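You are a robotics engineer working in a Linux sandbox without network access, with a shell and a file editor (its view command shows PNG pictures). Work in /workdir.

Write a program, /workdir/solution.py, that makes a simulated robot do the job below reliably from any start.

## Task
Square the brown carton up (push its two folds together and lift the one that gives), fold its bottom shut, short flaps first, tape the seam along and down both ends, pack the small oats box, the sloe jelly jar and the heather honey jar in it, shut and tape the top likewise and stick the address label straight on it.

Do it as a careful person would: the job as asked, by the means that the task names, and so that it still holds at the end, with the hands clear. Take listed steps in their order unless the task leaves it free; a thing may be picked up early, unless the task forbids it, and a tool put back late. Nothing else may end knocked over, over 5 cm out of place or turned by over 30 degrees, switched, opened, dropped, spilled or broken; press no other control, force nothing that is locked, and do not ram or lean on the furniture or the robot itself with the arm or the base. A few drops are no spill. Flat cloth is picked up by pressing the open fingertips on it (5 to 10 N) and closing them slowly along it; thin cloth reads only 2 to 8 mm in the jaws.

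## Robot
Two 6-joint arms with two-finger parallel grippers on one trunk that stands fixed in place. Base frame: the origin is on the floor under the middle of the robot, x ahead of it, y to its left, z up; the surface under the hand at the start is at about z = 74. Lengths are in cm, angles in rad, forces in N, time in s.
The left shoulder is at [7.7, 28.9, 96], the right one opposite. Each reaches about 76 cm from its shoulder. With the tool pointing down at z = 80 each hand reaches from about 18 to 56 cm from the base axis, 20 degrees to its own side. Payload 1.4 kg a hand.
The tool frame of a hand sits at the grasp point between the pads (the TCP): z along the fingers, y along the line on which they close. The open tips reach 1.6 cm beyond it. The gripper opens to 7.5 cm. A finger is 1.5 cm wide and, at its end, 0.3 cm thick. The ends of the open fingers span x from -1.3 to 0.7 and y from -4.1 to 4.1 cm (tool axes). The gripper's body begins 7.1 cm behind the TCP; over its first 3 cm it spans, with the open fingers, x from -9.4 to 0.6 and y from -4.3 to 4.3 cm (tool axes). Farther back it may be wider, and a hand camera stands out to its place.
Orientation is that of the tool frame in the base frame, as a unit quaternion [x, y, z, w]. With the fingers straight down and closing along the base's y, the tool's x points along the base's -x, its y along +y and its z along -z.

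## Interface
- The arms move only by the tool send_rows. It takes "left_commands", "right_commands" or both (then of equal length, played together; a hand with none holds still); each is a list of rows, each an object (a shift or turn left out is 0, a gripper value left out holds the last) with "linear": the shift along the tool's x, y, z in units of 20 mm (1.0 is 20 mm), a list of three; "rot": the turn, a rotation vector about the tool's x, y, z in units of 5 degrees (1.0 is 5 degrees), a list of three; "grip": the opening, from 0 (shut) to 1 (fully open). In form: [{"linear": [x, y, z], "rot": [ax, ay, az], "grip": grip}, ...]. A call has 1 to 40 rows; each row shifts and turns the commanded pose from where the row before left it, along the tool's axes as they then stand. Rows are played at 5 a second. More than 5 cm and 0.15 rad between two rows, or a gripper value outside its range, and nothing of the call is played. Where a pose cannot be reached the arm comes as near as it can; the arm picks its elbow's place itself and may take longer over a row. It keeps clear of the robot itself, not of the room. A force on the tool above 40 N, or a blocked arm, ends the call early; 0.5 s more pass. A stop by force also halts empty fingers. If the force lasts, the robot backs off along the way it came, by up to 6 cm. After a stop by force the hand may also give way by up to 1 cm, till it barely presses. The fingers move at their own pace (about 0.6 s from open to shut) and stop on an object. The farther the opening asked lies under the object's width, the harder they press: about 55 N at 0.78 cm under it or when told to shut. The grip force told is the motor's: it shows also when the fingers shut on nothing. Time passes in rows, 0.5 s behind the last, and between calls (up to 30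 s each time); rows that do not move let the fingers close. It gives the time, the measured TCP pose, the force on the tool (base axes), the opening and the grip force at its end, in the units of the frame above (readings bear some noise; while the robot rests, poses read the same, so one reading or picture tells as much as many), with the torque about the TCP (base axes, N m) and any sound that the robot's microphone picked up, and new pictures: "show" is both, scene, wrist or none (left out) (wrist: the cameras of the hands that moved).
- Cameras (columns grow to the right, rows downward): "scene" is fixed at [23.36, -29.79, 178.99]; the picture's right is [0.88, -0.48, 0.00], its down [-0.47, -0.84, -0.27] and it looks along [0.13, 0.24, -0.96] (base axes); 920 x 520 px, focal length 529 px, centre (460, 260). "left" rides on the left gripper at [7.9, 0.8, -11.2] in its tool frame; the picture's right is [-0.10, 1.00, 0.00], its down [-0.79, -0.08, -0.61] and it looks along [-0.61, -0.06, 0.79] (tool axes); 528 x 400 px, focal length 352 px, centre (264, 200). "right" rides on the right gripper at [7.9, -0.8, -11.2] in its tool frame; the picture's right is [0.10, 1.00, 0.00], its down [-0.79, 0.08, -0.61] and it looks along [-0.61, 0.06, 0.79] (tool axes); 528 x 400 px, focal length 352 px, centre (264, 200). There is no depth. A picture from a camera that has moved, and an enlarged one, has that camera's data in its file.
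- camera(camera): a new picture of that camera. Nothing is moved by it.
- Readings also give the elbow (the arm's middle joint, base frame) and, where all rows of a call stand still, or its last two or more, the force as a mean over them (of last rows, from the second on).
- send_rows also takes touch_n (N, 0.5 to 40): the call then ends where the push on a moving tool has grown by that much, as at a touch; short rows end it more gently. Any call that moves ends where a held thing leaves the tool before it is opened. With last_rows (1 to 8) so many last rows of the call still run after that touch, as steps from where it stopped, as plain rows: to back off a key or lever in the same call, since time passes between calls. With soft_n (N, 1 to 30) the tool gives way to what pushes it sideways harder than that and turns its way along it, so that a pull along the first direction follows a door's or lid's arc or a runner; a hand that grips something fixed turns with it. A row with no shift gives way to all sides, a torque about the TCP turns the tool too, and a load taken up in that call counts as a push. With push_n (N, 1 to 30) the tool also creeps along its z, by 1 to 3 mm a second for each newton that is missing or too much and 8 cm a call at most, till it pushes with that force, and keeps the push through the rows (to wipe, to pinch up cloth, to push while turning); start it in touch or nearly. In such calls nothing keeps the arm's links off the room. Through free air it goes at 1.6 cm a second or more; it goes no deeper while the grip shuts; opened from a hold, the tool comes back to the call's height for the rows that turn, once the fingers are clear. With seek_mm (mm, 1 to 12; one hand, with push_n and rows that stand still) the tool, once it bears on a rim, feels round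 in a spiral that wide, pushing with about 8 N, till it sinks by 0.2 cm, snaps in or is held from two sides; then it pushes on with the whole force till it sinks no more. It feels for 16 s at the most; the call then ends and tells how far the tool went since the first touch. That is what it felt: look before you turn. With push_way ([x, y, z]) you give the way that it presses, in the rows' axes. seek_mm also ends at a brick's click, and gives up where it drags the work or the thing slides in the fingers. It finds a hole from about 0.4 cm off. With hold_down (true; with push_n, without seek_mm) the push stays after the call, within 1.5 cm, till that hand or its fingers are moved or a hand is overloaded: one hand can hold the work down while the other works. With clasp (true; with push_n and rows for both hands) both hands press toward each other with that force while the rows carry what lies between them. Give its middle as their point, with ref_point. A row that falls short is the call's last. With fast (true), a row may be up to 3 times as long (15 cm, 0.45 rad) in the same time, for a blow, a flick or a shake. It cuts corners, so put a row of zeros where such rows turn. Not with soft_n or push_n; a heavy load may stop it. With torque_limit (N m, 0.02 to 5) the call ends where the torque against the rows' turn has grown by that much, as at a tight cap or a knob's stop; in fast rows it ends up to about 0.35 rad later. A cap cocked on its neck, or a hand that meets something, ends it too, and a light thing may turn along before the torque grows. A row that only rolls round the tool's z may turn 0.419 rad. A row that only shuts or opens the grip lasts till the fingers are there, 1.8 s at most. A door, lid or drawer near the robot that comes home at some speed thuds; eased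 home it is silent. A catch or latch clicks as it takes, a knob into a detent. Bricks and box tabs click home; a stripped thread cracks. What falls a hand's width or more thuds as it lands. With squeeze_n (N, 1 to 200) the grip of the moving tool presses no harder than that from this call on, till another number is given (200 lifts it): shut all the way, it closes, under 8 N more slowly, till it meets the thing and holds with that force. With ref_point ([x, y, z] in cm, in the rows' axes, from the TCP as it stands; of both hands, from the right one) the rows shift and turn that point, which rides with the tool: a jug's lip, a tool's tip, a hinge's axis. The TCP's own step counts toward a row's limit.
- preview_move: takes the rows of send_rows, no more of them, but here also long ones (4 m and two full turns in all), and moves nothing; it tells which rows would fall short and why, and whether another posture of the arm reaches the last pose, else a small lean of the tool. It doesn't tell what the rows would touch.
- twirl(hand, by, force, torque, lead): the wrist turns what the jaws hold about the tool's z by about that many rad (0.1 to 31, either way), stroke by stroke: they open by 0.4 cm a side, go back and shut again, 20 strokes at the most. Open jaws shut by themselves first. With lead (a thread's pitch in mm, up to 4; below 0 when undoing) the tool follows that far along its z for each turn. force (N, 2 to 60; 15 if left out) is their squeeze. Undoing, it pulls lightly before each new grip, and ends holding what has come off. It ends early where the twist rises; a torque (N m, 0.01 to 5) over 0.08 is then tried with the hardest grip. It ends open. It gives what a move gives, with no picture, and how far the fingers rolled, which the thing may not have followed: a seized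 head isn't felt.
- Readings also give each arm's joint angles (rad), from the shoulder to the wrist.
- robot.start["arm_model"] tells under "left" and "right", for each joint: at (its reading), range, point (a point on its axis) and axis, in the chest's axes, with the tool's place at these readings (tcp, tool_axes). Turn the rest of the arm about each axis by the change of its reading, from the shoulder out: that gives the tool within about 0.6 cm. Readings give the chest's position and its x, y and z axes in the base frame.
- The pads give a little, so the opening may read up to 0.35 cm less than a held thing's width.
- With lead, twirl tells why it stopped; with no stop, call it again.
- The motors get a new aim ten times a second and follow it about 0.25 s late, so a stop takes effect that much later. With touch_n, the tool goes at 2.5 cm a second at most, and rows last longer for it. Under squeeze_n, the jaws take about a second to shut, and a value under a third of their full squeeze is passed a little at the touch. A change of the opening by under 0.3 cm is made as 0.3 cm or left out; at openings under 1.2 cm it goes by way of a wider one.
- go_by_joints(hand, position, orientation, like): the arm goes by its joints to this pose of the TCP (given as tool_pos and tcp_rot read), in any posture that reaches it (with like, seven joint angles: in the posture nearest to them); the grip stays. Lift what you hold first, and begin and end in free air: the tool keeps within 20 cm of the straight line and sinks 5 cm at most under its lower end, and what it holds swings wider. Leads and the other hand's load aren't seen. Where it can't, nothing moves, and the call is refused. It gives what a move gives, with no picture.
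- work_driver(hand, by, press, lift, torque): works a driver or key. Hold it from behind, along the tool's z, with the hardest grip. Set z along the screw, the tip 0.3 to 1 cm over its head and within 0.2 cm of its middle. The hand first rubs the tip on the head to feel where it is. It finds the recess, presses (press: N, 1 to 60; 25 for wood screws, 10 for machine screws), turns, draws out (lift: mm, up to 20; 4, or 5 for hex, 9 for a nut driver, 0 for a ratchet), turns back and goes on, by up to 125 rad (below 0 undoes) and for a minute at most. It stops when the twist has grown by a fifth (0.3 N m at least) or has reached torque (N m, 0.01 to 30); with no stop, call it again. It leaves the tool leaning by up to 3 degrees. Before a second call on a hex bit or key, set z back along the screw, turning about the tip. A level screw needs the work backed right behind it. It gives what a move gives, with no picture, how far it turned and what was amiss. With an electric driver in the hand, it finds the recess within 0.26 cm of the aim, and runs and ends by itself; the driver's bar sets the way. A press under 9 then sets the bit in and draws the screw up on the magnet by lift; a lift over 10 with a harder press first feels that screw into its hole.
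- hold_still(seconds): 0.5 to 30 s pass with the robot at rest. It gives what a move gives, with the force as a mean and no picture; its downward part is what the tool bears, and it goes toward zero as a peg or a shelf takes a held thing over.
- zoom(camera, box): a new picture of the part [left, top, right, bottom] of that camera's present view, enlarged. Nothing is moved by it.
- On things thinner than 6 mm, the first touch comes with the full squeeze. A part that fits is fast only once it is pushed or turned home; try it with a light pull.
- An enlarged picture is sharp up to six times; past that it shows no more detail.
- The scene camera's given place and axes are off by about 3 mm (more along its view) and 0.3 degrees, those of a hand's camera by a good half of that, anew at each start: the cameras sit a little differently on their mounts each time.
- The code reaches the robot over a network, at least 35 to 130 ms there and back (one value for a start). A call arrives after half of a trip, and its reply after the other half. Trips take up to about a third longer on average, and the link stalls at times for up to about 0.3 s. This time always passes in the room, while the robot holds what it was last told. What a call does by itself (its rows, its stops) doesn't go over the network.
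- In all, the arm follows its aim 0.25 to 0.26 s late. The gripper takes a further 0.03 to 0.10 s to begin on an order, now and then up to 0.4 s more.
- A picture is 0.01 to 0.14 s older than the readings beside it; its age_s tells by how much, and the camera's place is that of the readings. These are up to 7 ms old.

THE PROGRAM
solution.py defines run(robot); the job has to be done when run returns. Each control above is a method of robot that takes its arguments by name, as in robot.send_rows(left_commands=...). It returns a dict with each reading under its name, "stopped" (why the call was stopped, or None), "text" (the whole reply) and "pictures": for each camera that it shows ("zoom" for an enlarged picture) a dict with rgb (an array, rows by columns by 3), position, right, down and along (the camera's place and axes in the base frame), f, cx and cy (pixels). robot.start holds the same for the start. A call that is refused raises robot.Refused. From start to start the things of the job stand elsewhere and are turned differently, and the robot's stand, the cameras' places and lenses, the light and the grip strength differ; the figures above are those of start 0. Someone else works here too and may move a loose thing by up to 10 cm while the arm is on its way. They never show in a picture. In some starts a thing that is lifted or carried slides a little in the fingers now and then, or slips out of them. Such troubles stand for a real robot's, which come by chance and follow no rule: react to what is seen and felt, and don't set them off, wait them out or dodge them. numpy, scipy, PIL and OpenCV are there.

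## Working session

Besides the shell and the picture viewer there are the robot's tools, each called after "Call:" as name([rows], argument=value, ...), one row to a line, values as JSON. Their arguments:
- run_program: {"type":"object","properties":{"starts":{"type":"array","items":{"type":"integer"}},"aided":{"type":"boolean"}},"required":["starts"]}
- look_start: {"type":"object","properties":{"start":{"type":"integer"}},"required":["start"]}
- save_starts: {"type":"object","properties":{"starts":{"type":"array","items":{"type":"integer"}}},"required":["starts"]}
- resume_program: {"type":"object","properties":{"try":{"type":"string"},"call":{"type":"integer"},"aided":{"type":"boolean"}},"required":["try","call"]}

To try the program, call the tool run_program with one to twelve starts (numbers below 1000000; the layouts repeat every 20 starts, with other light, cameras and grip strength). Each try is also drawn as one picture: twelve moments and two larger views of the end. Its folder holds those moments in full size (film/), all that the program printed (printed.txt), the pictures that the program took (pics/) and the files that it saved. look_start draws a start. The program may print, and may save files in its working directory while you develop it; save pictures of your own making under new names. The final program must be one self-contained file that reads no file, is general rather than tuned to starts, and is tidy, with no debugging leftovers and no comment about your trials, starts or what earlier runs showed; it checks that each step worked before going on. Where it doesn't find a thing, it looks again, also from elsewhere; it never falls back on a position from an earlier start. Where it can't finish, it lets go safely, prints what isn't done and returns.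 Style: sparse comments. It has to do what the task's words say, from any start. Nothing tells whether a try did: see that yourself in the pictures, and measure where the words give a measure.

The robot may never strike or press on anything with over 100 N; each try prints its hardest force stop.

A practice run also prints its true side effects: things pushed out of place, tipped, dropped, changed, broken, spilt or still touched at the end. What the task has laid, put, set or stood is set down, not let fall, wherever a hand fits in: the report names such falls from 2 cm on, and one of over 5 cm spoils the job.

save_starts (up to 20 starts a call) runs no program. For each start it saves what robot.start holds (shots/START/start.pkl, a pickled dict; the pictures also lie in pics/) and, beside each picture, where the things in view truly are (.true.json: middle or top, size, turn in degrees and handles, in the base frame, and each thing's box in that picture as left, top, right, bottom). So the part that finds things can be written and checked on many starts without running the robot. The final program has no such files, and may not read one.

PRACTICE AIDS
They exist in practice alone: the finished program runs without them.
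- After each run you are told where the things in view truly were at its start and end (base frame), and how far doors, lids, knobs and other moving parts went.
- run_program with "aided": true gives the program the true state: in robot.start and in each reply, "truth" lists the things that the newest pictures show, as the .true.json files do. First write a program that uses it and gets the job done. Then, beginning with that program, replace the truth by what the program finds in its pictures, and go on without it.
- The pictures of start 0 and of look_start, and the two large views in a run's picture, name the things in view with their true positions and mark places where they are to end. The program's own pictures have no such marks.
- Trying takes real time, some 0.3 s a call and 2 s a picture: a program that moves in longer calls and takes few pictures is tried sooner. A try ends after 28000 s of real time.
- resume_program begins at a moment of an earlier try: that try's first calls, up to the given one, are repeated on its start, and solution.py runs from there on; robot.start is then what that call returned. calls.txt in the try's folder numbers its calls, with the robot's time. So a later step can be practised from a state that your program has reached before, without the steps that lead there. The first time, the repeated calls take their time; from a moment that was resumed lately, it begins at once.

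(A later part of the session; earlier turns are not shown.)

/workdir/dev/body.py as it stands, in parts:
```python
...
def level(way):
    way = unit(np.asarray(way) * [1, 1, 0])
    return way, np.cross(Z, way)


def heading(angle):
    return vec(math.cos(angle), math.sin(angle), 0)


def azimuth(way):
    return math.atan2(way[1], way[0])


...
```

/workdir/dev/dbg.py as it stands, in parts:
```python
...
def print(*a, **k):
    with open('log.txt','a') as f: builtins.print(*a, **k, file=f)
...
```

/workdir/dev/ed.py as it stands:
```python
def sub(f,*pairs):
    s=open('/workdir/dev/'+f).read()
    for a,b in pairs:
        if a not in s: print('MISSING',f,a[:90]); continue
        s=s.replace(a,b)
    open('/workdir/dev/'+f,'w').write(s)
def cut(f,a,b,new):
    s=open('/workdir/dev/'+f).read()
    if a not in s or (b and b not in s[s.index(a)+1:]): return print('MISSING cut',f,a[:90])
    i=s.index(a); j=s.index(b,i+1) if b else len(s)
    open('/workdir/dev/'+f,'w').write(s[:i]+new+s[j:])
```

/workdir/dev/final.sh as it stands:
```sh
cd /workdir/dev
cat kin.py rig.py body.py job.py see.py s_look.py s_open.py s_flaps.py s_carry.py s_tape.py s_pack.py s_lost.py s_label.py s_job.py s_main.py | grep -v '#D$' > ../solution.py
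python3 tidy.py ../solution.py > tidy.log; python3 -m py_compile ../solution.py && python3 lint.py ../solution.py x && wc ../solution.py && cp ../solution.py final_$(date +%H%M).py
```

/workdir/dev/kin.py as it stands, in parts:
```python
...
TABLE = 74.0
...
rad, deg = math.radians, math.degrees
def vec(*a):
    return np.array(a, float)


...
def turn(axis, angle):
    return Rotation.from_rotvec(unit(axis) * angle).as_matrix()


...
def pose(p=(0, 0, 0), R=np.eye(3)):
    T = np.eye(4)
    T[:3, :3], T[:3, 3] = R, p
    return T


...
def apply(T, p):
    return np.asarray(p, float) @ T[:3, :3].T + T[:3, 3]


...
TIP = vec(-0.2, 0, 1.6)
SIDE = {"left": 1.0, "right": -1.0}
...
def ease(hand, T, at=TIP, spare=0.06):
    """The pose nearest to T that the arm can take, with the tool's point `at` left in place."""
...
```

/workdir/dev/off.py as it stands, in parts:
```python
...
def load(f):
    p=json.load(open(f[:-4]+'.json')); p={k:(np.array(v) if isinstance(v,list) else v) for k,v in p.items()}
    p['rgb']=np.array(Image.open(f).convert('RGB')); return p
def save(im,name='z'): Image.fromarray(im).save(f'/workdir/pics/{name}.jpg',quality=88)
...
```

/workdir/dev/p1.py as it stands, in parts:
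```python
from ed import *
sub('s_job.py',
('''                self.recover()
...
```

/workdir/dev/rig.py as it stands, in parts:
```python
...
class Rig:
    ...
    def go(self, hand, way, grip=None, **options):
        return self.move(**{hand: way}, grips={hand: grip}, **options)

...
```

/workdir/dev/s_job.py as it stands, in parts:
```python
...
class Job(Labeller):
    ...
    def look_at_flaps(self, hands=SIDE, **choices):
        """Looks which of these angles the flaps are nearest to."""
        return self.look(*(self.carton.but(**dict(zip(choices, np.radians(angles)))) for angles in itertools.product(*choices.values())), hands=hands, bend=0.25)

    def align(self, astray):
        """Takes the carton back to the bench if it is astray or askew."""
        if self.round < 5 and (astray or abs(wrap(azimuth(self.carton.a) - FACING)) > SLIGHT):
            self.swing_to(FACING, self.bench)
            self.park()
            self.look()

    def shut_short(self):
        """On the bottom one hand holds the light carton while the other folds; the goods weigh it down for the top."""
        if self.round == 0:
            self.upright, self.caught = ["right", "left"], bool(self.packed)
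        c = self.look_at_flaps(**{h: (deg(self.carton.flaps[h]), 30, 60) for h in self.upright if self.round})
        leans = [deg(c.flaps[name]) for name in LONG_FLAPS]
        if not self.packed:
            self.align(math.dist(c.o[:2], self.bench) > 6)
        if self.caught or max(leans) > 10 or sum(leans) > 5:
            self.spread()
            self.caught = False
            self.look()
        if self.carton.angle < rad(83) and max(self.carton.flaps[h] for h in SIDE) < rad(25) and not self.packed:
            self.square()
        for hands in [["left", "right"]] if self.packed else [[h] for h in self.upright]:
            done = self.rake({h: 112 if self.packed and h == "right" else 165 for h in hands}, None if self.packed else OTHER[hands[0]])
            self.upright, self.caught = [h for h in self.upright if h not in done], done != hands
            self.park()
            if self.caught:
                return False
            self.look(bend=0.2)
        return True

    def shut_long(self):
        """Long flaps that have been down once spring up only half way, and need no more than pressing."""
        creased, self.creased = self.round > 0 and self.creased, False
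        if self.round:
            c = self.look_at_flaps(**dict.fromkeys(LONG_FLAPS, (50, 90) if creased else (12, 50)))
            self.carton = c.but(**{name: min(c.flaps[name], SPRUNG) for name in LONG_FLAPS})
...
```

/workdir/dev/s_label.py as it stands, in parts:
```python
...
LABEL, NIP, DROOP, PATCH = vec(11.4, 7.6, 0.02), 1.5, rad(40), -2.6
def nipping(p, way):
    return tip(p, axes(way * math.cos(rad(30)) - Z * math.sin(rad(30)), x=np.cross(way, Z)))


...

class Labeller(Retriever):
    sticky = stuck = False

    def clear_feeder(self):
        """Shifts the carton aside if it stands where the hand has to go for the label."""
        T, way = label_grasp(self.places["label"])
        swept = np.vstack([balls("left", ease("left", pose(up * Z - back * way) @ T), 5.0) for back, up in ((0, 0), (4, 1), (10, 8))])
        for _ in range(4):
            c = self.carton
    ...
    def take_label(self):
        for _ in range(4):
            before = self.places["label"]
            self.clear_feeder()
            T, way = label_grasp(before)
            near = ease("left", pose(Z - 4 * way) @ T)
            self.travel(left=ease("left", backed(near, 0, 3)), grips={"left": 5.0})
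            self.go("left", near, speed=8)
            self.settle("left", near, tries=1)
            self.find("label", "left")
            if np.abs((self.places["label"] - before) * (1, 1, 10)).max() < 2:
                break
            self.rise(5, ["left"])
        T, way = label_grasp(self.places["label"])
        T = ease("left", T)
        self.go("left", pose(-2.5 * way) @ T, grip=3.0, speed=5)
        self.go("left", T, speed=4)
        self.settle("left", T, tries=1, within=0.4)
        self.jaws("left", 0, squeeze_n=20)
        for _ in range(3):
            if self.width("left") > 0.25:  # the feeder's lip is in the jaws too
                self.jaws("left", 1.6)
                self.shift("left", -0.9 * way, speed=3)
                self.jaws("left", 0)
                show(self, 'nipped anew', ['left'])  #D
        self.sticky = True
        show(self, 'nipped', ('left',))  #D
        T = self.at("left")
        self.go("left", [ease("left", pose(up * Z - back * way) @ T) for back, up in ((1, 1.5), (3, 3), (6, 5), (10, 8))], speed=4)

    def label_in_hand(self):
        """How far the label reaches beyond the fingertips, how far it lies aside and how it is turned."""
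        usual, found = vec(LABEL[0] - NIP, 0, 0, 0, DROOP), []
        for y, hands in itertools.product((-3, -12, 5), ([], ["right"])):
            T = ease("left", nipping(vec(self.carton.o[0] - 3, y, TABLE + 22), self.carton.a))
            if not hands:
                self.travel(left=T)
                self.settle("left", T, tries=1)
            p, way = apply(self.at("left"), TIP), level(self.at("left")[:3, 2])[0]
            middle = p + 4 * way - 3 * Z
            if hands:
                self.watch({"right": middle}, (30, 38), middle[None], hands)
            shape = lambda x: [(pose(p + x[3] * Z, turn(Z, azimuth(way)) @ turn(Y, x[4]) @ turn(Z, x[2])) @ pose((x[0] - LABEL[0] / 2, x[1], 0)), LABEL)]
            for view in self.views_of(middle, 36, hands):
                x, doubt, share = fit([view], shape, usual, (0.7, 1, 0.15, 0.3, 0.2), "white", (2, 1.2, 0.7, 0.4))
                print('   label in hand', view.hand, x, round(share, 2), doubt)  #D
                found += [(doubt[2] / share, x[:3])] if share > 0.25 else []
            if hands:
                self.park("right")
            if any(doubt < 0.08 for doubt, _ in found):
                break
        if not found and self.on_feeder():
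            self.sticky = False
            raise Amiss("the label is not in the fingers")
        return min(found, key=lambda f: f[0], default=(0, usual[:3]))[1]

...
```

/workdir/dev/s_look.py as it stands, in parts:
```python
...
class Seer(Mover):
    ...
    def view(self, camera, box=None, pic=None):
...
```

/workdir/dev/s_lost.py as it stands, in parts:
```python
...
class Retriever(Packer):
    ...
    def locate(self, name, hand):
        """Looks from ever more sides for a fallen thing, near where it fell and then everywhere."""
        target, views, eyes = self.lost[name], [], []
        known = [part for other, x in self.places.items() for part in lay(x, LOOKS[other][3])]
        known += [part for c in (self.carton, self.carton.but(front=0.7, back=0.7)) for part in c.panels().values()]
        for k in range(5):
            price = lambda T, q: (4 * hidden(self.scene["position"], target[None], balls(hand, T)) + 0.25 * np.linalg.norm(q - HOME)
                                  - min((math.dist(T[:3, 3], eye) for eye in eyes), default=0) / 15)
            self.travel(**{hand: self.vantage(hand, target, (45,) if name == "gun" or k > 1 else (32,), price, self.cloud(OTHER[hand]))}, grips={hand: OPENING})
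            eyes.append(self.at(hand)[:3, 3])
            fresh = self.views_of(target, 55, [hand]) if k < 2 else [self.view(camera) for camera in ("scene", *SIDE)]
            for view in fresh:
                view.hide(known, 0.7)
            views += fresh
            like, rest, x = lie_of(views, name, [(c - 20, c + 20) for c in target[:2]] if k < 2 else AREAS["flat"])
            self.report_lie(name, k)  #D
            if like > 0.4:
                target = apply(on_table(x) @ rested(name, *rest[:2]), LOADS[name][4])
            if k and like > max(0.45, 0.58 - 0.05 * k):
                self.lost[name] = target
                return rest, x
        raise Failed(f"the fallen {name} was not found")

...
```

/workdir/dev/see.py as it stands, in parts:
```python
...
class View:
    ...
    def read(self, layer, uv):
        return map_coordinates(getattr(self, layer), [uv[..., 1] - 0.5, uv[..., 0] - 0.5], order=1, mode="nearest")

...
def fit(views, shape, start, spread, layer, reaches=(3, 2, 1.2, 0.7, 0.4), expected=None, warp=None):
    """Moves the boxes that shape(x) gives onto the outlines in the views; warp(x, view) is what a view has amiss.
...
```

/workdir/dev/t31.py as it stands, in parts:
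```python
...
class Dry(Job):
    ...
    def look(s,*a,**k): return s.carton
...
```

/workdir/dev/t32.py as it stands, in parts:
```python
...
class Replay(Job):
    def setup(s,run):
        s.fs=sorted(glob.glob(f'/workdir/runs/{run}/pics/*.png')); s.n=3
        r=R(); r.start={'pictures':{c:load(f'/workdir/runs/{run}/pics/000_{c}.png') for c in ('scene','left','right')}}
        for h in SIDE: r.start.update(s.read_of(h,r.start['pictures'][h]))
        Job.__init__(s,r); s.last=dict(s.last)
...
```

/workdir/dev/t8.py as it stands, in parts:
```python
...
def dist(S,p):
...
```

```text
truly, at the end (base frame, cm): brown carton middle [28.2, -26.1, 79.2], turned 105.0 degrees; small oats box middle [39.4, -24.5, 76.4], turned -77.0 degrees; brown carton inside top [35.6, -24.1, 74.8], turned 105.0 degrees; sloe jelly jar middle [34.1, -30.5, 77.8], turned 156.0 degrees; address label middle [44.1, 1.4, 81.5], turned -84.0 degrees; brown carton front top flap middle [28.1, -26.1, 88.1], turned to -1.5 degrees (shut 90.0, open 0.0); brown carton left top flap middle [37.4, -31.4, 85.4], turned to 66.9 degrees (shut 90.0, open 0.0); brown carton right top flap middle [33.7, -16.5, 85.4], turned to 66.9 degrees (shut 90.0, open 0.0); brown carton left wall middle [38.4, -34.8, 79.2], turned to 88.5 degrees (shut 90.0, open 0.0); brown carton right wall middle [32.7, -13.1, 79.2], turned to 88.5 degrees (shut 90.0, open 0.0); brown carton back top flap middle [43.5, -21.7, 88.1], turned to -8.1 degrees (shut 90.0, open 0.0); label feeder middle [46.7, 1.6, 77.7], turned -84.0 degrees; brown carton front bottom flap middle [31.9, -25.1, 74.2], turned to 90.0 degrees (shut 90.0, open 0.0); brown carton left bottom flap middle [37.3, -31.1, 74.5], turned to 89.7 degrees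 (shut 90.0, open 0.0); brown carton back wall middle [42.9, -21.9, 79.2], turned to 91.5 degrees (shut 90.0, open 0.0); brown carton back bottom flap middle [39.3, -22.8, 74.2], turned to 90.0 degrees (shut 90.0, open 0.0)
truly, parts that move: brown carton left bottom flap turns from 90 (shut) to 0 (open) degrees: 0 at the start, -0.6 to 169.1 on the way, 89.7 at the end; brown carton front bottom flap turns from 90 (shut) to 0 (open) degrees: 0 at the start, -1.3 to 90.4 on the way, 90 at the end; brown carton left wall turns from 90 (shut) to 0 (open) degrees: 2 at the start, 2 to 135 on the way, 88.5 at the end; brown carton left top flap turns from 90 (shut) to 0 (open) degrees: 0 at the start, -58.3 to 112.1 on the way, 66.9 at the end; brown carton back bottom flap turns from 90 (shut) to 0 (open) degrees: 0 at the start, -8.8 to 90.4 on the way, 90 at the end; brown carton front top flap turns from 90 (shut) to 0 (open) degrees: 0 at the start, -14.6 to 11 on the way, -1.5 at the end; brown carton back wall turns from 90 (shut) to 0 (open) degrees: 178 at the start, 45 to 178 on the way, 91.5 at the end; brown carton back top flap turns from 90 (shut) to 0 (open) degrees: 0 at the start, -23.2 to 5.1 on the way, -8.1 at the end
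Next: find the things.
Next: make room.
Next: open the carton.
Next: stand it up.
Next: square it.
Next: fold the bottom's short flaps.
Next: fold and tape the bottom's long flaps.
Next: turn the carton round.
Next: tape the bottom down its other end.
Next: lay it on its side.
Next: stand it on its bottom.
Next: bend its flaps out.
Next: pack the oats.
Next: pack the sloe.
Next: pack the honey.
Next: fold the top's short flaps.
Try 1 failed: it did not work.
Try 2 failed: stopped in row 1 (left hand): the arm was blocked (arm near the other arm); the commanded pose is now the measured one.
Try 3 failed: stopped in row 9 (left hand): the arm was blocked (arm near the other arm); the commanded pose is now the measured one.
Try 4 failed: stopped in row 3 (left hand): the arm was blocked (hand on something outside); the commanded pose is now the measured one.
Try 5 failed: it did not work.
Try 6 failed: it did not work.
Try 7 failed: stopped in row 1 (left hand): the arm was blocked (arm near the other arm); the commanded pose is now the measured one.
Try 8 failed: stopped in row 9 (left hand): the arm was blocked (arm near the other arm); the commanded pose is now the measured one.
Could not fold the top's short flaps: stopped in row 9 (left hand): the arm was blocked (arm near the other arm); the commanded pose is now the measured one.
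Not done: fold the top's short flaps; fold and tape the top's long flaps; turn the carton round; tape the top down its other end; stick the label on

start 336: the program ran to its end; ended at 1156 s after 782 calls; force stops 0; side effects: none; picture: runs/167_start336/film.png
truly, at the start (base frame, cm): brown carton middle [49.9, -21.6, 74.2], turned -79.0 degrees; small oats box middle [58.2, -1.9, 75.8], turned 45.0 degrees; brown carton inside top [45.5, -22.4, 81.8], turned -79.0 degrees; sloe jelly jar middle [40.9, 16.3, 77.1], turned -86.0 degrees; heather honey jar middle [48.8, 9.4, 77.1], turned 41.0 degrees; address label middle [60.5, 15.1, 81.5], turned -83.0 degrees; brown carton left bottom flap middle [40.9, -19.8, 74.8], turned to 0.0 degrees (shut 90.0, open 0.0); brown carton front bottom flap middle [41.2, -23.3, 74.2], turned to 0.0 degrees (shut 90.0, open 0.0); brown carton left wall middle [49.2, -18.1, 74.8], turned to 2.0 degrees (shut 90.0, open 0.0); brown carton left top flap middle [57.5, -16.5, 74.8], turned to 0.0 degrees (shut 90.0, open 0.0); brown carton back bottom flap middle [44.1, -38.0, 75.1], turned to 0.0 degrees (shut 90.0, open 0.0); brown carton front top flap middle [58.6, -19.9, 74.2], turned to 0.0 degrees (shut 90.0, open 0.0); brown carton back wall middle [52.8, -36.3, 75.1], turned to 178.0 degrees (shut 90.0, open 0.0); brown carton back top flap middle [61.5, -34.6, 75.1], turned to 0.0 degrees (shut 90.0, open 0.0)
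truly, at the end (base frame, cm): brown carton middle [50.9, -11.9, 79.2], turned -81.0 degrees; address label middle [40.9, -14.7, 84.5], turned -172.0 degrees; brown carton right top flap middle [44.5, -20.5, 83.9], turned to 90.6 degrees (shut 90.0, open 0.0); brown carton right wall middle [45.1, -24.3, 79.2], turned to 89.7 degrees (shut 90.0, open 0.0); brown carton back top flap middle [39.5, -13.9, 84.3], turned to 90.0 degrees (shut 90.0, open 0.0); brown carton back wall middle [35.7, -14.5, 79.2], turned to 90.3 degrees (shut 90.0, open 0.0); brown carton right bottom flap middle [44.5, -20.5, 74.5], turned to 89.7 degrees (shut 90.0, open 0.0); brown carton left wall middle [41.4, -2.2, 79.2], turned to 89.7 degrees (shut 90.0, open 0.0); brown carton left top flap middle [42.1, -5.9, 83.9], turned to 89.8 degrees (shut 90.0, open 0.0); brown carton front top flap middle [47.1, -12.6, 84.3], turned to 90.1 degrees (shut 90.0, open 0.0); red tape gun middle [56.6, -59.0, 76.9], turned 26.0 degrees; label feeder middle [63.0, 15.4, 77.7], turned -83.0 degrees
truly, parts that move: brown carton left bottom flap turns from 90 (shut) to 0 (open) degrees: 0 at the start, -0.7 to 163.9 on the way, 89.7 at the end; brown carton front bottom flap turns from 90 (shut) to 0 (open) degrees: 0 at the start, -1.5 to 90.3 on the way, 90 at the end; brown carton left wall turns from 90 (shut) to 0 (open) degrees: 2 at the start, 2 to 135 on the way, 89.7 at the end; brown carton left top flap turns from 90 (shut) to 0 (open) degrees: 0 at the start, -53.1 to 112.4 on the way, 89.8 at the end; brown carton back bottom flap turns from 90 (shut) to 0 (open) degrees: 0 at the start, -8 to 90.3 on the way, 90 at the end; brown carton front top flap turns from 90 (shut) to 0 (open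) degrees: 0 at the start, -21 to 90.3 on the way, 90.1 at the end; brown carton back wall turns from 90 (shut) to 0 (open) degrees: 178 at the start, 45 to 178 on the way, 90.3 at the end; brown carton back top flap turns from 90 (shut) to 0 (open) degrees: 0 at the start, -18.8 to 90.3 on the way, 90 at the end
Next: find the things.
Next: make room.
Try 1 failed: the honey is not in the jaws.
Try 2 failed: it did not work.
Next: open the carton.
Next: stand it up.
Next: square it.
Next: fold the bottom's short flaps.
Next: fold and tape the bottom's long flaps.
Next: turn the carton round.
Next: tape the bottom down its other end.
Next: lay it on its side.
Next: stand it on its bottom.
Next: bend its flaps out.
Next: pack the oats.
Next: pack the sloe.
Next: pack the honey.
Next: fold the top's short flaps.
Next: fold and tape the top's long flaps.
Next: turn the carton round.
Next: tape the top down its other end.
Next: stick the label on.
Done.
```

```bash
cd /workdir; cp solution.py dev/final_167.py; ls runs | tail -13; ls -la --time-style=full-iso runs/167_start336/printed.txt
```

```text
166_start319
167_start320
167_start321
167_start323
167_start327
167_start329
167_start331
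167_start332
167_start333
167_start335
167_start336
167_start338
167_start352
-rw-r--r-- 1 agent agent 649 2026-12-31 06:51:32.096951941 +0000 runs/167_start336/printed.txt
```

```bash
cd /workdir/runs; python3 - <<'E'
from PIL import Image, ImageDraw
import glob,json,os,numpy as np
def pics(s): return sorted(glob.glob(f'167_start{s}/pics/*.png'),key=lambda f:int(os.path.basename(f).split('_')[0]))
def sheet(fs,name,cols=7,w=285,h=205):
    G=Image.new('RGB',(w*cols,h*-(-len(fs)//cols)))
    for i,f in enumerate(fs):
        im=Image.open(f).convert('RGB')
        if im.width>700: im=im.crop((im.width//2-im.height*.7,0,im.width//2+im.height*.7,im.height))
        im=im.resize((w,h)); ImageDraw.Draw(im).text((3,3),f[9:12]+' '+os.path.basename(f),fill=(255,255,0)); G.paste(im,(i%cols*w,i//cols*h))
    G.save(f'/workdir/pics/{name}.jpg',quality=88)
sheet(pics(331)[-21:]+pics(320)[-21:],'a')
sheet(pics(329)[-28:][::2]+pics(321)[-56:][::2],'b')
for s in (331,):
    print(''.join(open(f'167_start{s}/calls.txt').readlines()[-46:]).replace('\n',';'))
E
cd ../dev; sed -n '/def rake/,/def spread/p' s_flaps.py | head -80
```

```text
1000 1435.5 s send_rows;1001 1440.9 s send_rows;1002 1443.0 s send_rows;1003 1443.1 s zoom;1004 1443.3 s camera;1005 1443.4 s camera;1006 1447.6 s send_rows;1007 1448.6 s send_rows;1008 1449.4 s send_rows;1009 1449.5 s zoom;1010 1449.6 s camera;1011 1450.9 s send_rows;1012 1452.3 s send_rows;1013 1453.1 s send_rows;1014 1455.5 s send_rows;1015 1460.1 s send_rows;1016 1462.7 s send_rows;1017 1463.5 s send_rows;1018 1463.6 s zoom;1019 1465.8 s send_rows;1020 1465.8 s zoom;1021 1466.0 s camera;1022 1468.7 s send_rows;1023 1469.8 s send_rows;1024 1470.5 s send_rows;1025 1470.6 s zoom;1026 1472.7 s send_rows;1027 1472.7 s zoom;1028 1472.9 s camera;1029 1475.4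 s send_rows;1030 1477.1 s send_rows;1031 1477.9 s send_rows;1032 1478.0 s zoom;1033 1480.9 s send_rows;1034 1480.9 s zoom;1035 1481.1 s camera;1036 1484.4 s send_rows;1037 1486.8 s send_rows;1038 1486.9 s zoom;1039 1487.1 s camera;1040 1488.2 s send_rows;1041 1489.8 s send_rows;1042 1495.2 s send_rows;1043 1496.2 s send_rows;1044 1497.9 s send_rows;1045 1500.4 s send_rows;
    def rake(self, most, holder=None):
        """Folds short flaps in to these angles, past level so that they stay down. Tells which of them went along.
        The holder takes the first push in line, at the flap across; after that the folded flap keeps the carton square."""
        carton, ways, swept = self.carton, {}, None
        for hand, last in most.items():
            ways[hand] = raking(carton, hand, last, self.around(), swept)
            swept = np.vstack([balls(hand, T) for T, _, _ in ways[hand][1]])
        if holder:
            self.pinch(holder, holder if carton.flaps[holder] < rad(12) else "front", swept)
            seen = self.glance(loose=1.5, bend=0.05) or carton
            if np.abs(seen.cloud() - carton.cloud()).max() > 1.2:
                carton = self.carton = carton.but(seen.T, seen.angle)
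                ways = {h: raking(carton, h, last, self.around(), self.cloud(holder)) for h, last in most.items()}
        held = holder and self.at(holder)
        self.approach(**{h: ease(h, way[0]) for h, way in ways.items()}, grips=dict.fromkeys(ways, 0))
        moved = self.carton.T @ inv(carton.T)
        aside = {h: self.miss(h, moved @ way[0]) @ carton.b for h, way in ways.items()}
        more, brace, drift = dict.fromkeys(ways, -0.6), np.zeros(3), np.zeros(3)
        goal = lambda h, k: pose(drift + aside[h] * carton.b) @ moved @ ways[h][1][k][0]
        self.move(**{h: ease(h, pose(aside[h] * carton.b) @ moved @ way[0]) for h, way in ways.items()})
        if PEEK: self.peek()  #D
        for k in range(6):
            push = {h: way[1][k][1] for h, way in ways.items()}
            for _ in range(3):
                force = {h: (way[1][k][2] + more[h]) * push[h] for h, way in ways.items()}
                aims = {h: pushing(h, goal(h, k), force[h]) for h in ways}
                if holder:
                    aims[holder] = pushing(holder, held, brace - sum(force.values()) * [1, 1, 0] - 2 * Z)
                self.move(**aims, speed=10)
                if holder:
                    drift = -self.miss(holder, held) * [1, 1, 0]
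                lag = {h: self.miss(h, goal(h, k)) @ push[h] for h in ways}
                aside = {h: np.clip(0.5 * (aside[h] + self.miss(h, goal(h, k)) @ carton.b), -1, 1) for h in ways}
                print('   lag', k, *[round(v, 1) for v in (*lag.values(), *aside.values())], drift[:2].round(1))  #D
                if PEEK and _ == 0: self.peek()  #D
                more, brace = {h: np.clip(more[h] + (1.5 if lag[h] > 0 else 0.5) * lag[h], -2, 4) for h in ways}, 0.6 * brace - drift
                if max(lag.values()) < 0.8:
                    break
            if max(lag.values()) > (1.7 if k < 3 else 2.5):
                break
        back = {h: [goal(h, i) for i in range(min(k, 4), 0, -1)] or [ways[h][0]] for h in ways}
        self.move(**{h: way + [ease(h, backed(way[-1], 0, 4))] for h, way in back.items()}, **{holder: held} if holder else {}, speed=15)
        done = [h for h in most if k == 5 and -2.8 < lag[h] < 1.5]
        self.carton = self.carton.but(**{h: rad(min(88, 0.6 * (most[h] - 11))) for h in done})
        if holder:
            self.let_go(holder)
        return done

    def fold_long(self, deep):
        """The right hand stands astride the back flap and keeps the short flap under it down;
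        the left ploughs the front flap down with its sloped side and keeps it there."""
        carton, fixed = self.carton, self.around()
        room, (_, _, back) = back_hand(carton, fixed, deep)
        print('   back', round(room, 1))  #D
        room, (_, front) = front_hand(carton, fixed, np.vstack([balls("right", T, 4 if deep else 3) for T in back[1:]]))
        print('   front', round(room, 1))  #D
        self.travel(left=ease("left", pose(-3 * carton.a - carton.b) @ front[0]), grips={"left": 0})
        self.travel(right=ease("right", backed(back[0], 4.5)), grips={"right": 4.5})
        self.go("right", back[0], speed=8)
        down = -(9 if deep else 2) * Z
        if deep:
            self.go("right", [blend(back[0], back[1], 0.4), pushing("right", back[1], down)], grip=4.0, speed=6)
        else:
            self.go("right", back[1], grip=0, rest=3, squeeze_n=25)
        self.go("left", ease("left", front[0]), speed=10)
        k, held, more, drift = 0, self.at("right"), 0.0, np.zeros(3)
        while k < len(PLOUGH):
            a, r, _, force, way = PLOUGH[k]
            push, force = on_flap(carton, "front", 0, r, way)[1], force * softened(a, carton.flaps["front"])
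            self.move(left=pushing("left", pose(drift) @ front[k + 1], (force + more) * push), speed=8,
                      right=pushing("right", back[1], down - drift - (force + more) * push * [1, 1, 0]))
            drift = -self.miss("right", held) * [1, 1, 0]
            lag, slid = np.array([push, np.cross(carton.a, push)]) @ self.miss("left", pose(drift) @ front[k + 1])
            print('   plough', a, round(lag, 1), round(slid, 1), drift[:2].round(1), round(more, 1))  #D
            if PEEK: self.peek()  #D
            k, more = (k + 1, more) if lag < 1.5 and slid + min(0, lag) < 1.8 else (max(0, k - 1), more + 1.5)
            if more > 5:
                raise Amiss("the front flap does not go down")
        if deep:
            self.go("right", back[0], speed=8)
```

View /workdir/pics/a.jpg

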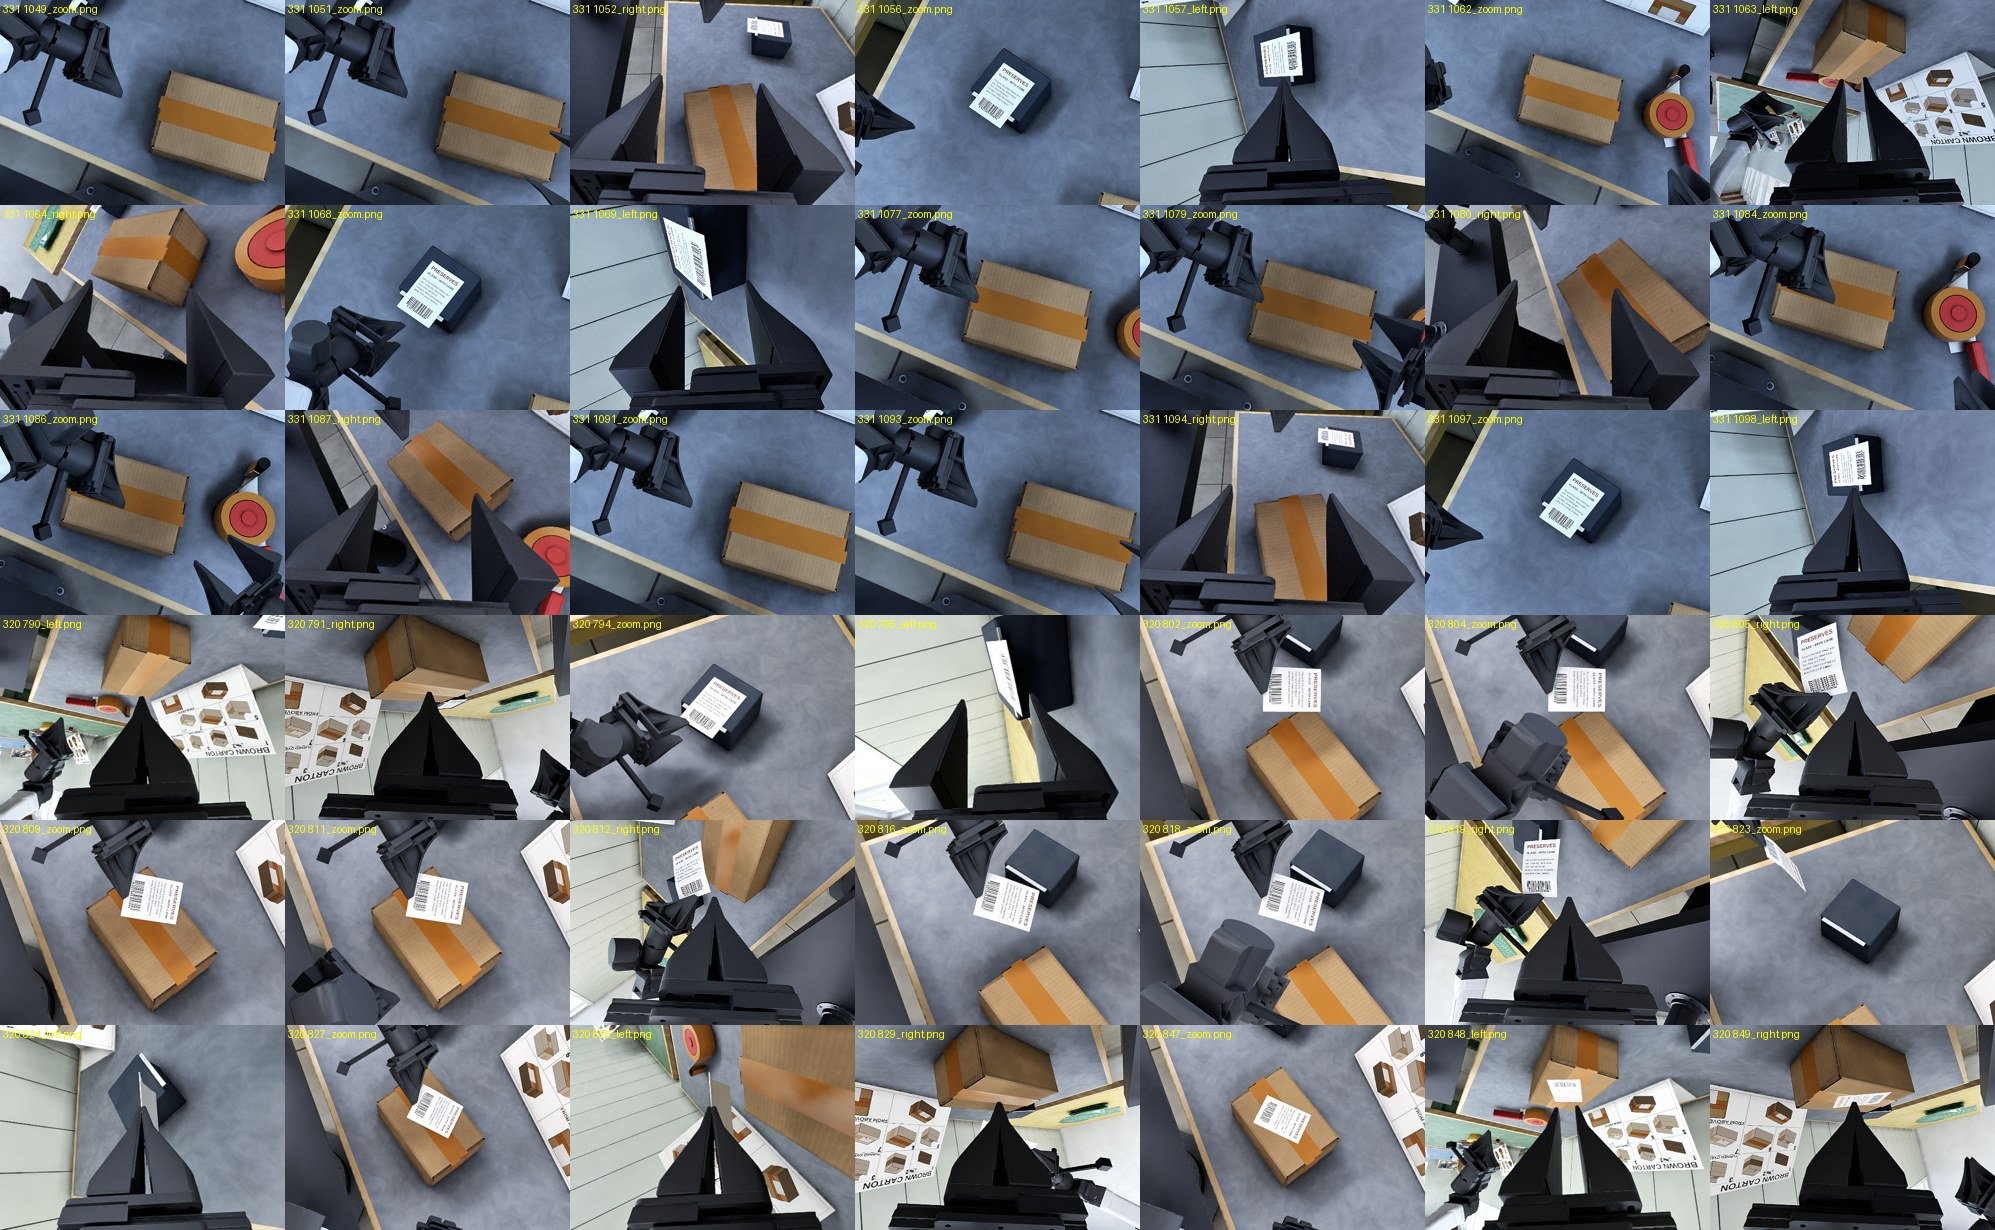

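View /workdir/pics/b.jpg

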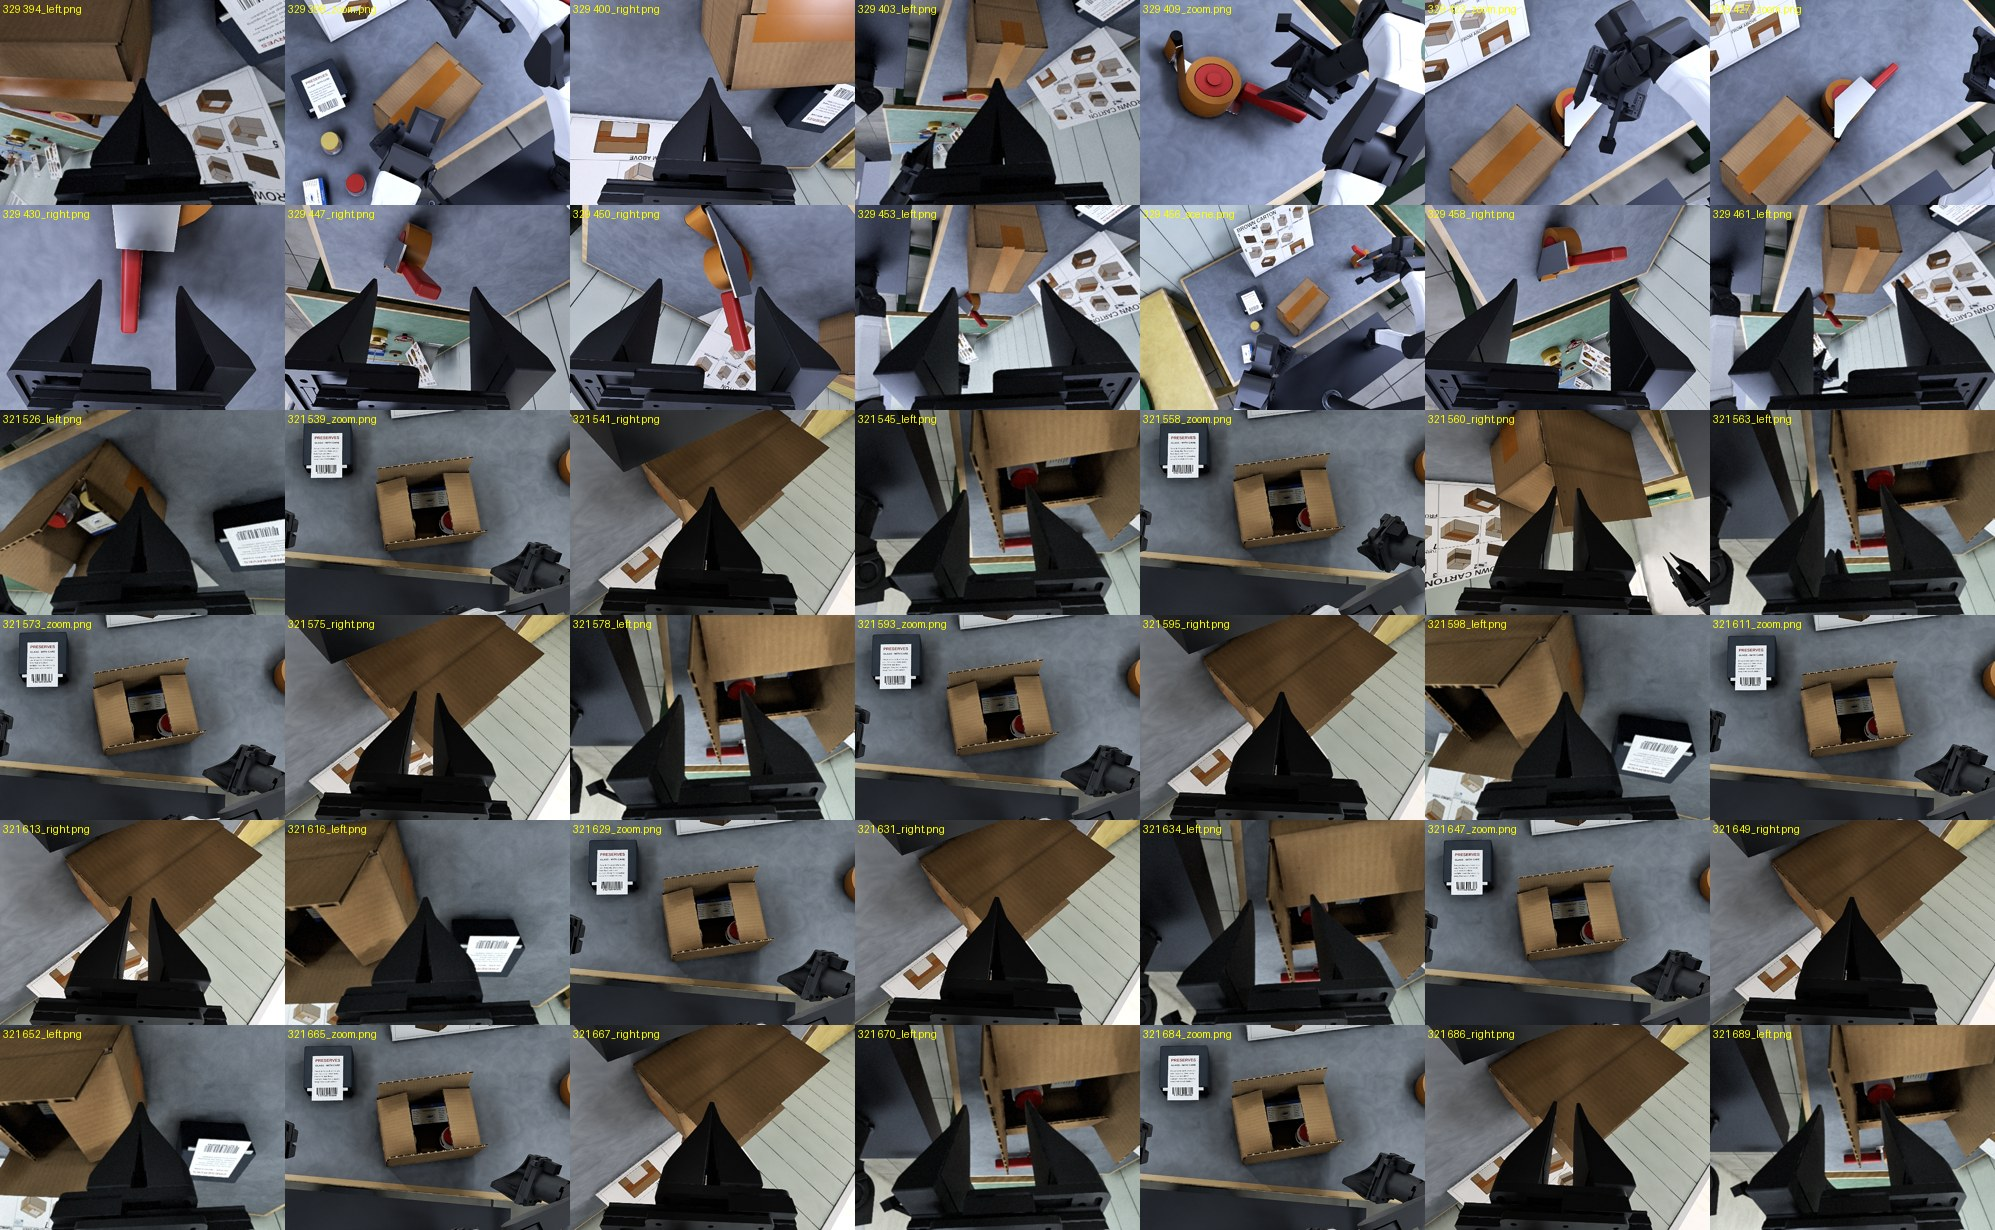

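View /workdir/runs/167_start327/film.png

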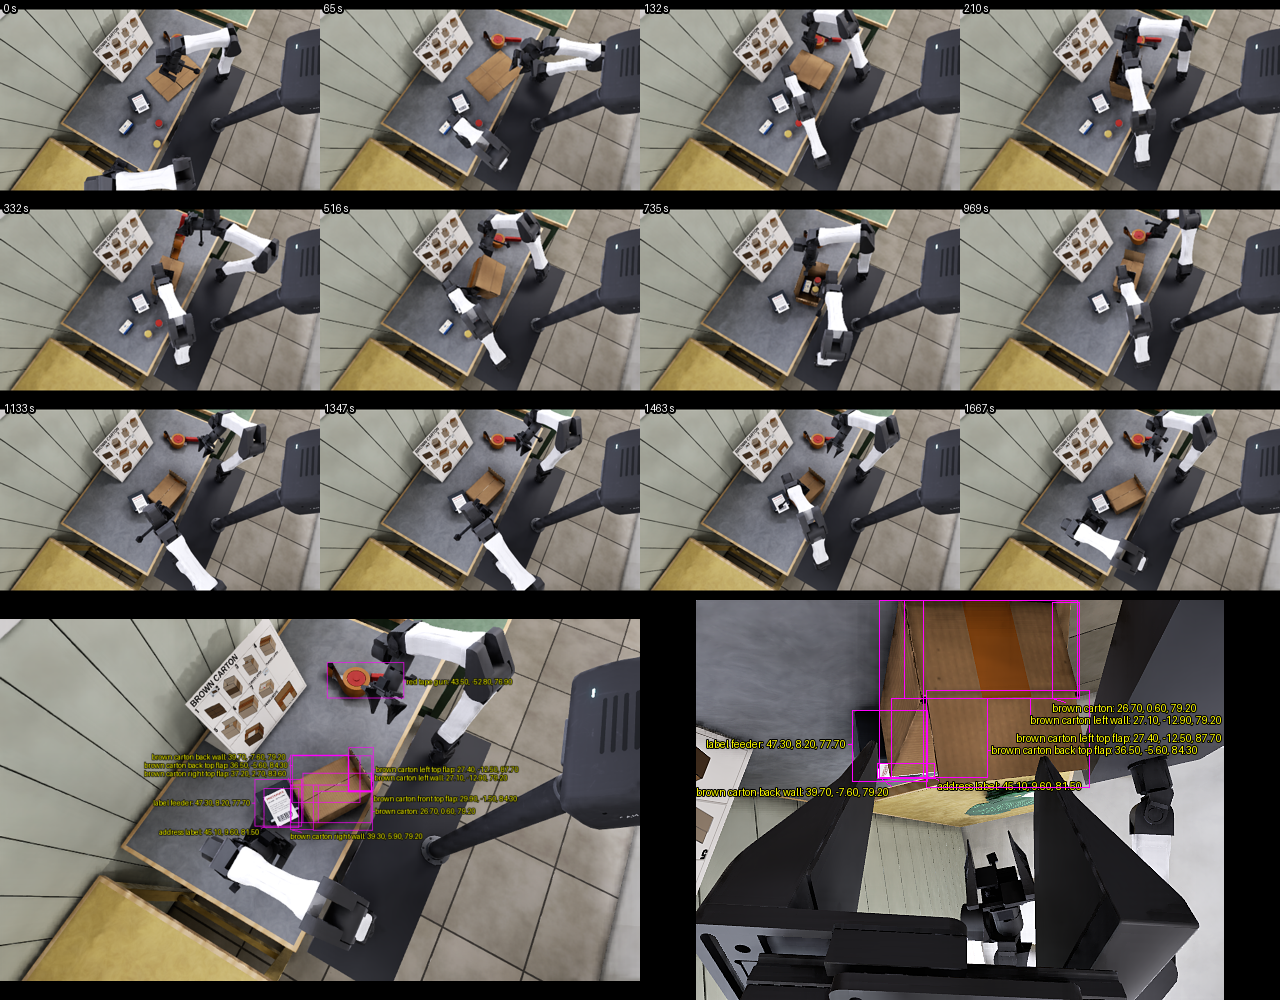

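```bash
cd /workdir/dev; cat > p3.py <<'E'
from ed import *
sub('s_label.py',
('''        T = ease("left", T)
        self.go("left", pose(-2.5 * way) @ T, grip=3.0, speed=5)
''','''        T = ease("left", pose(min(2.1, 0.3 + 0.7 * self.round) * way) @ T)  # deeper after each miss
        self.go("left", pose(-2.5 * way) @ T, grip=3.0, speed=5)
'''),
('''                x, doubt, share = fit([view], shape, usual, (0.7, 1, 0.15, 0.3, 0.2), "white", (2, 1.2, 0.7, 0.4))
''','''                x, doubt, share = fit([view], shape, usual, (0.7, 1, 0.15, 0.3, 0.2), "white", (2, 1.2, 0.7, 0.4))
                if share <= 0.25:
                    x, doubt, share = hanging_askew(view, shape, usual)
'''),
('''class Labeller(''','''def hanging_askew(view, shape, usual):
    """The best fit of a label that has turned in the fingers or hangs by a corner; only a clear one counts."""
    fits = [fit([view], shape, usual + (0.7, aside, skew, 0, 0), (1.2, 2, 0.25, 0.4, 0.2), "white", (3, 2, 1.2, 0.7, 0.4))
            for aside in (-2.5, 0, 2.5) for skew in (-0.5, 0, 0.5)]
    x, doubt, share = max(fits, key=lambda f: f[2])
    return x, doubt, share * (share > 0.45)


class Labeller('''))
sub('s_lost.py',('if k and like > max(0.45, 0.58 - 0.05 * k):','if like > (1, 0.53, 0.48, 0.45, 0.33)[k]:'))
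sub('s_job.py',
('''        if not self.packed:
            self.align(math.dist(c.o[:2], self.bench) > 6)
''','''        if not self.packed:
            self.align(math.dist(c.o[:2], self.bench) > 6)
        elif self.round > 1 and min(c.flaps[h] for h in SIDE) > rad(52):
            return True
        elif self.round > 1 and min(math.dist(c.o[:2], p) for p in (self.bench, self.dock)) > 8:
            self.align(True)
'''),
('''            self.look(bend=0.2)
        return True

    def shut_long''','''            self.look(bend=0.2)
        if self.packed and self.round < 6:
            seen = self.look_at_flaps(**{h: (deg(self.carton.flaps[h]), 0) for h in SIDE})
            self.upright = [h for h in SIDE if seen.flaps[h] < rad(22)]
            return not self.upright
        return True

    def shut_long'''))
E
python3 p3.py; cat > t36.py <<'E'
exec(open('t32.py').read().split("if __name__")[0])
for run,o,yaw,items in (('167_start320',(40.1,-15.45),13,((802,-3),(809,-12),(816,5))),('167_start331',(39.3,-13),6,((1077,-3),(1084,-12),(1091,5)))):
    j=Replay.__new__(Replay); j.seen=[]; j.setup(run); a=heading(rad(yaw-90))
    for n,y in items:
        T=ease('left',nipping(vec(o[0]-3,y,TABLE+22),a)); j.last.update({'left_tool_pos':T[:3,3],'left_tcp_rot':Rotation.from_matrix(T[:3,:3]).as_quat(),'left_width':0.0,'right_tool_pos':vec(30,-50,105)})
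        v=j.view('scene',pic=load(f'/workdir/runs/{run}/pics/{n:03d}_zoom.png')); p,way=apply(T,TIP),level(T[:3,2])[0]; usual=vec(LABEL[0]-NIP,0,0,0,DROOP)
        shape=lambda x:[(pose(p+x[3]*Z,turn(Z,azimuth(way))@turn(Y,x[4])@turn(Z,x[2]))@pose((x[0]-LABEL[0]/2,x[1],0)),LABEL)]
        t=time.time(); f=fit([v],shape,usual,(0.7,1,0.15,0.3,0.2),'white',(2,1.2,0.7,0.4)); g=hanging_askew(v,shape,usual)
        print(run,n,f[0].round(2),round(f[2],2),'|',g[0].round(2),round(g[2],2),g[1][2].round(3),round(time.time()-t,1))
E
timeout 60 python3 t36.py
```

```text
167_start320 802 [9.9  1.03 0.15 0.03 0.63] 0.08 | [9.59 0.32 1.   0.02 0.73] 0.85 0.025 0.2
167_start320 809 [9.74 1.08 0.08 0.03 0.75] 0.17 | [9.78 0.33 0.83 0.03 0.72] 0.9 0.027 0.1
167_start320 816 [9.75 0.11 0.1  0.01 0.7 ] 0.19 | [ 9.51 -0.25  0.75  0.07  0.76] 0.84 0.025 0.1
167_start331 1077 [9.9 0.  0.  0.  0.7] 0.0 | [10.6 -2.5 -0.5  0.   0.7] 0.0 0.25 0.1
167_start331 1084 [9.9 0.  0.  0.  0.7] 0.0 | [10.6 -2.5 -0.5  0.   0.7] 0.0 0.25 0.2
167_start331 1091 [9.9 0.  0.  0.  0.7] 0.0 | [10.6 -2.5 -0.5  0.   0.7] 0.0 0.25 0.1
```

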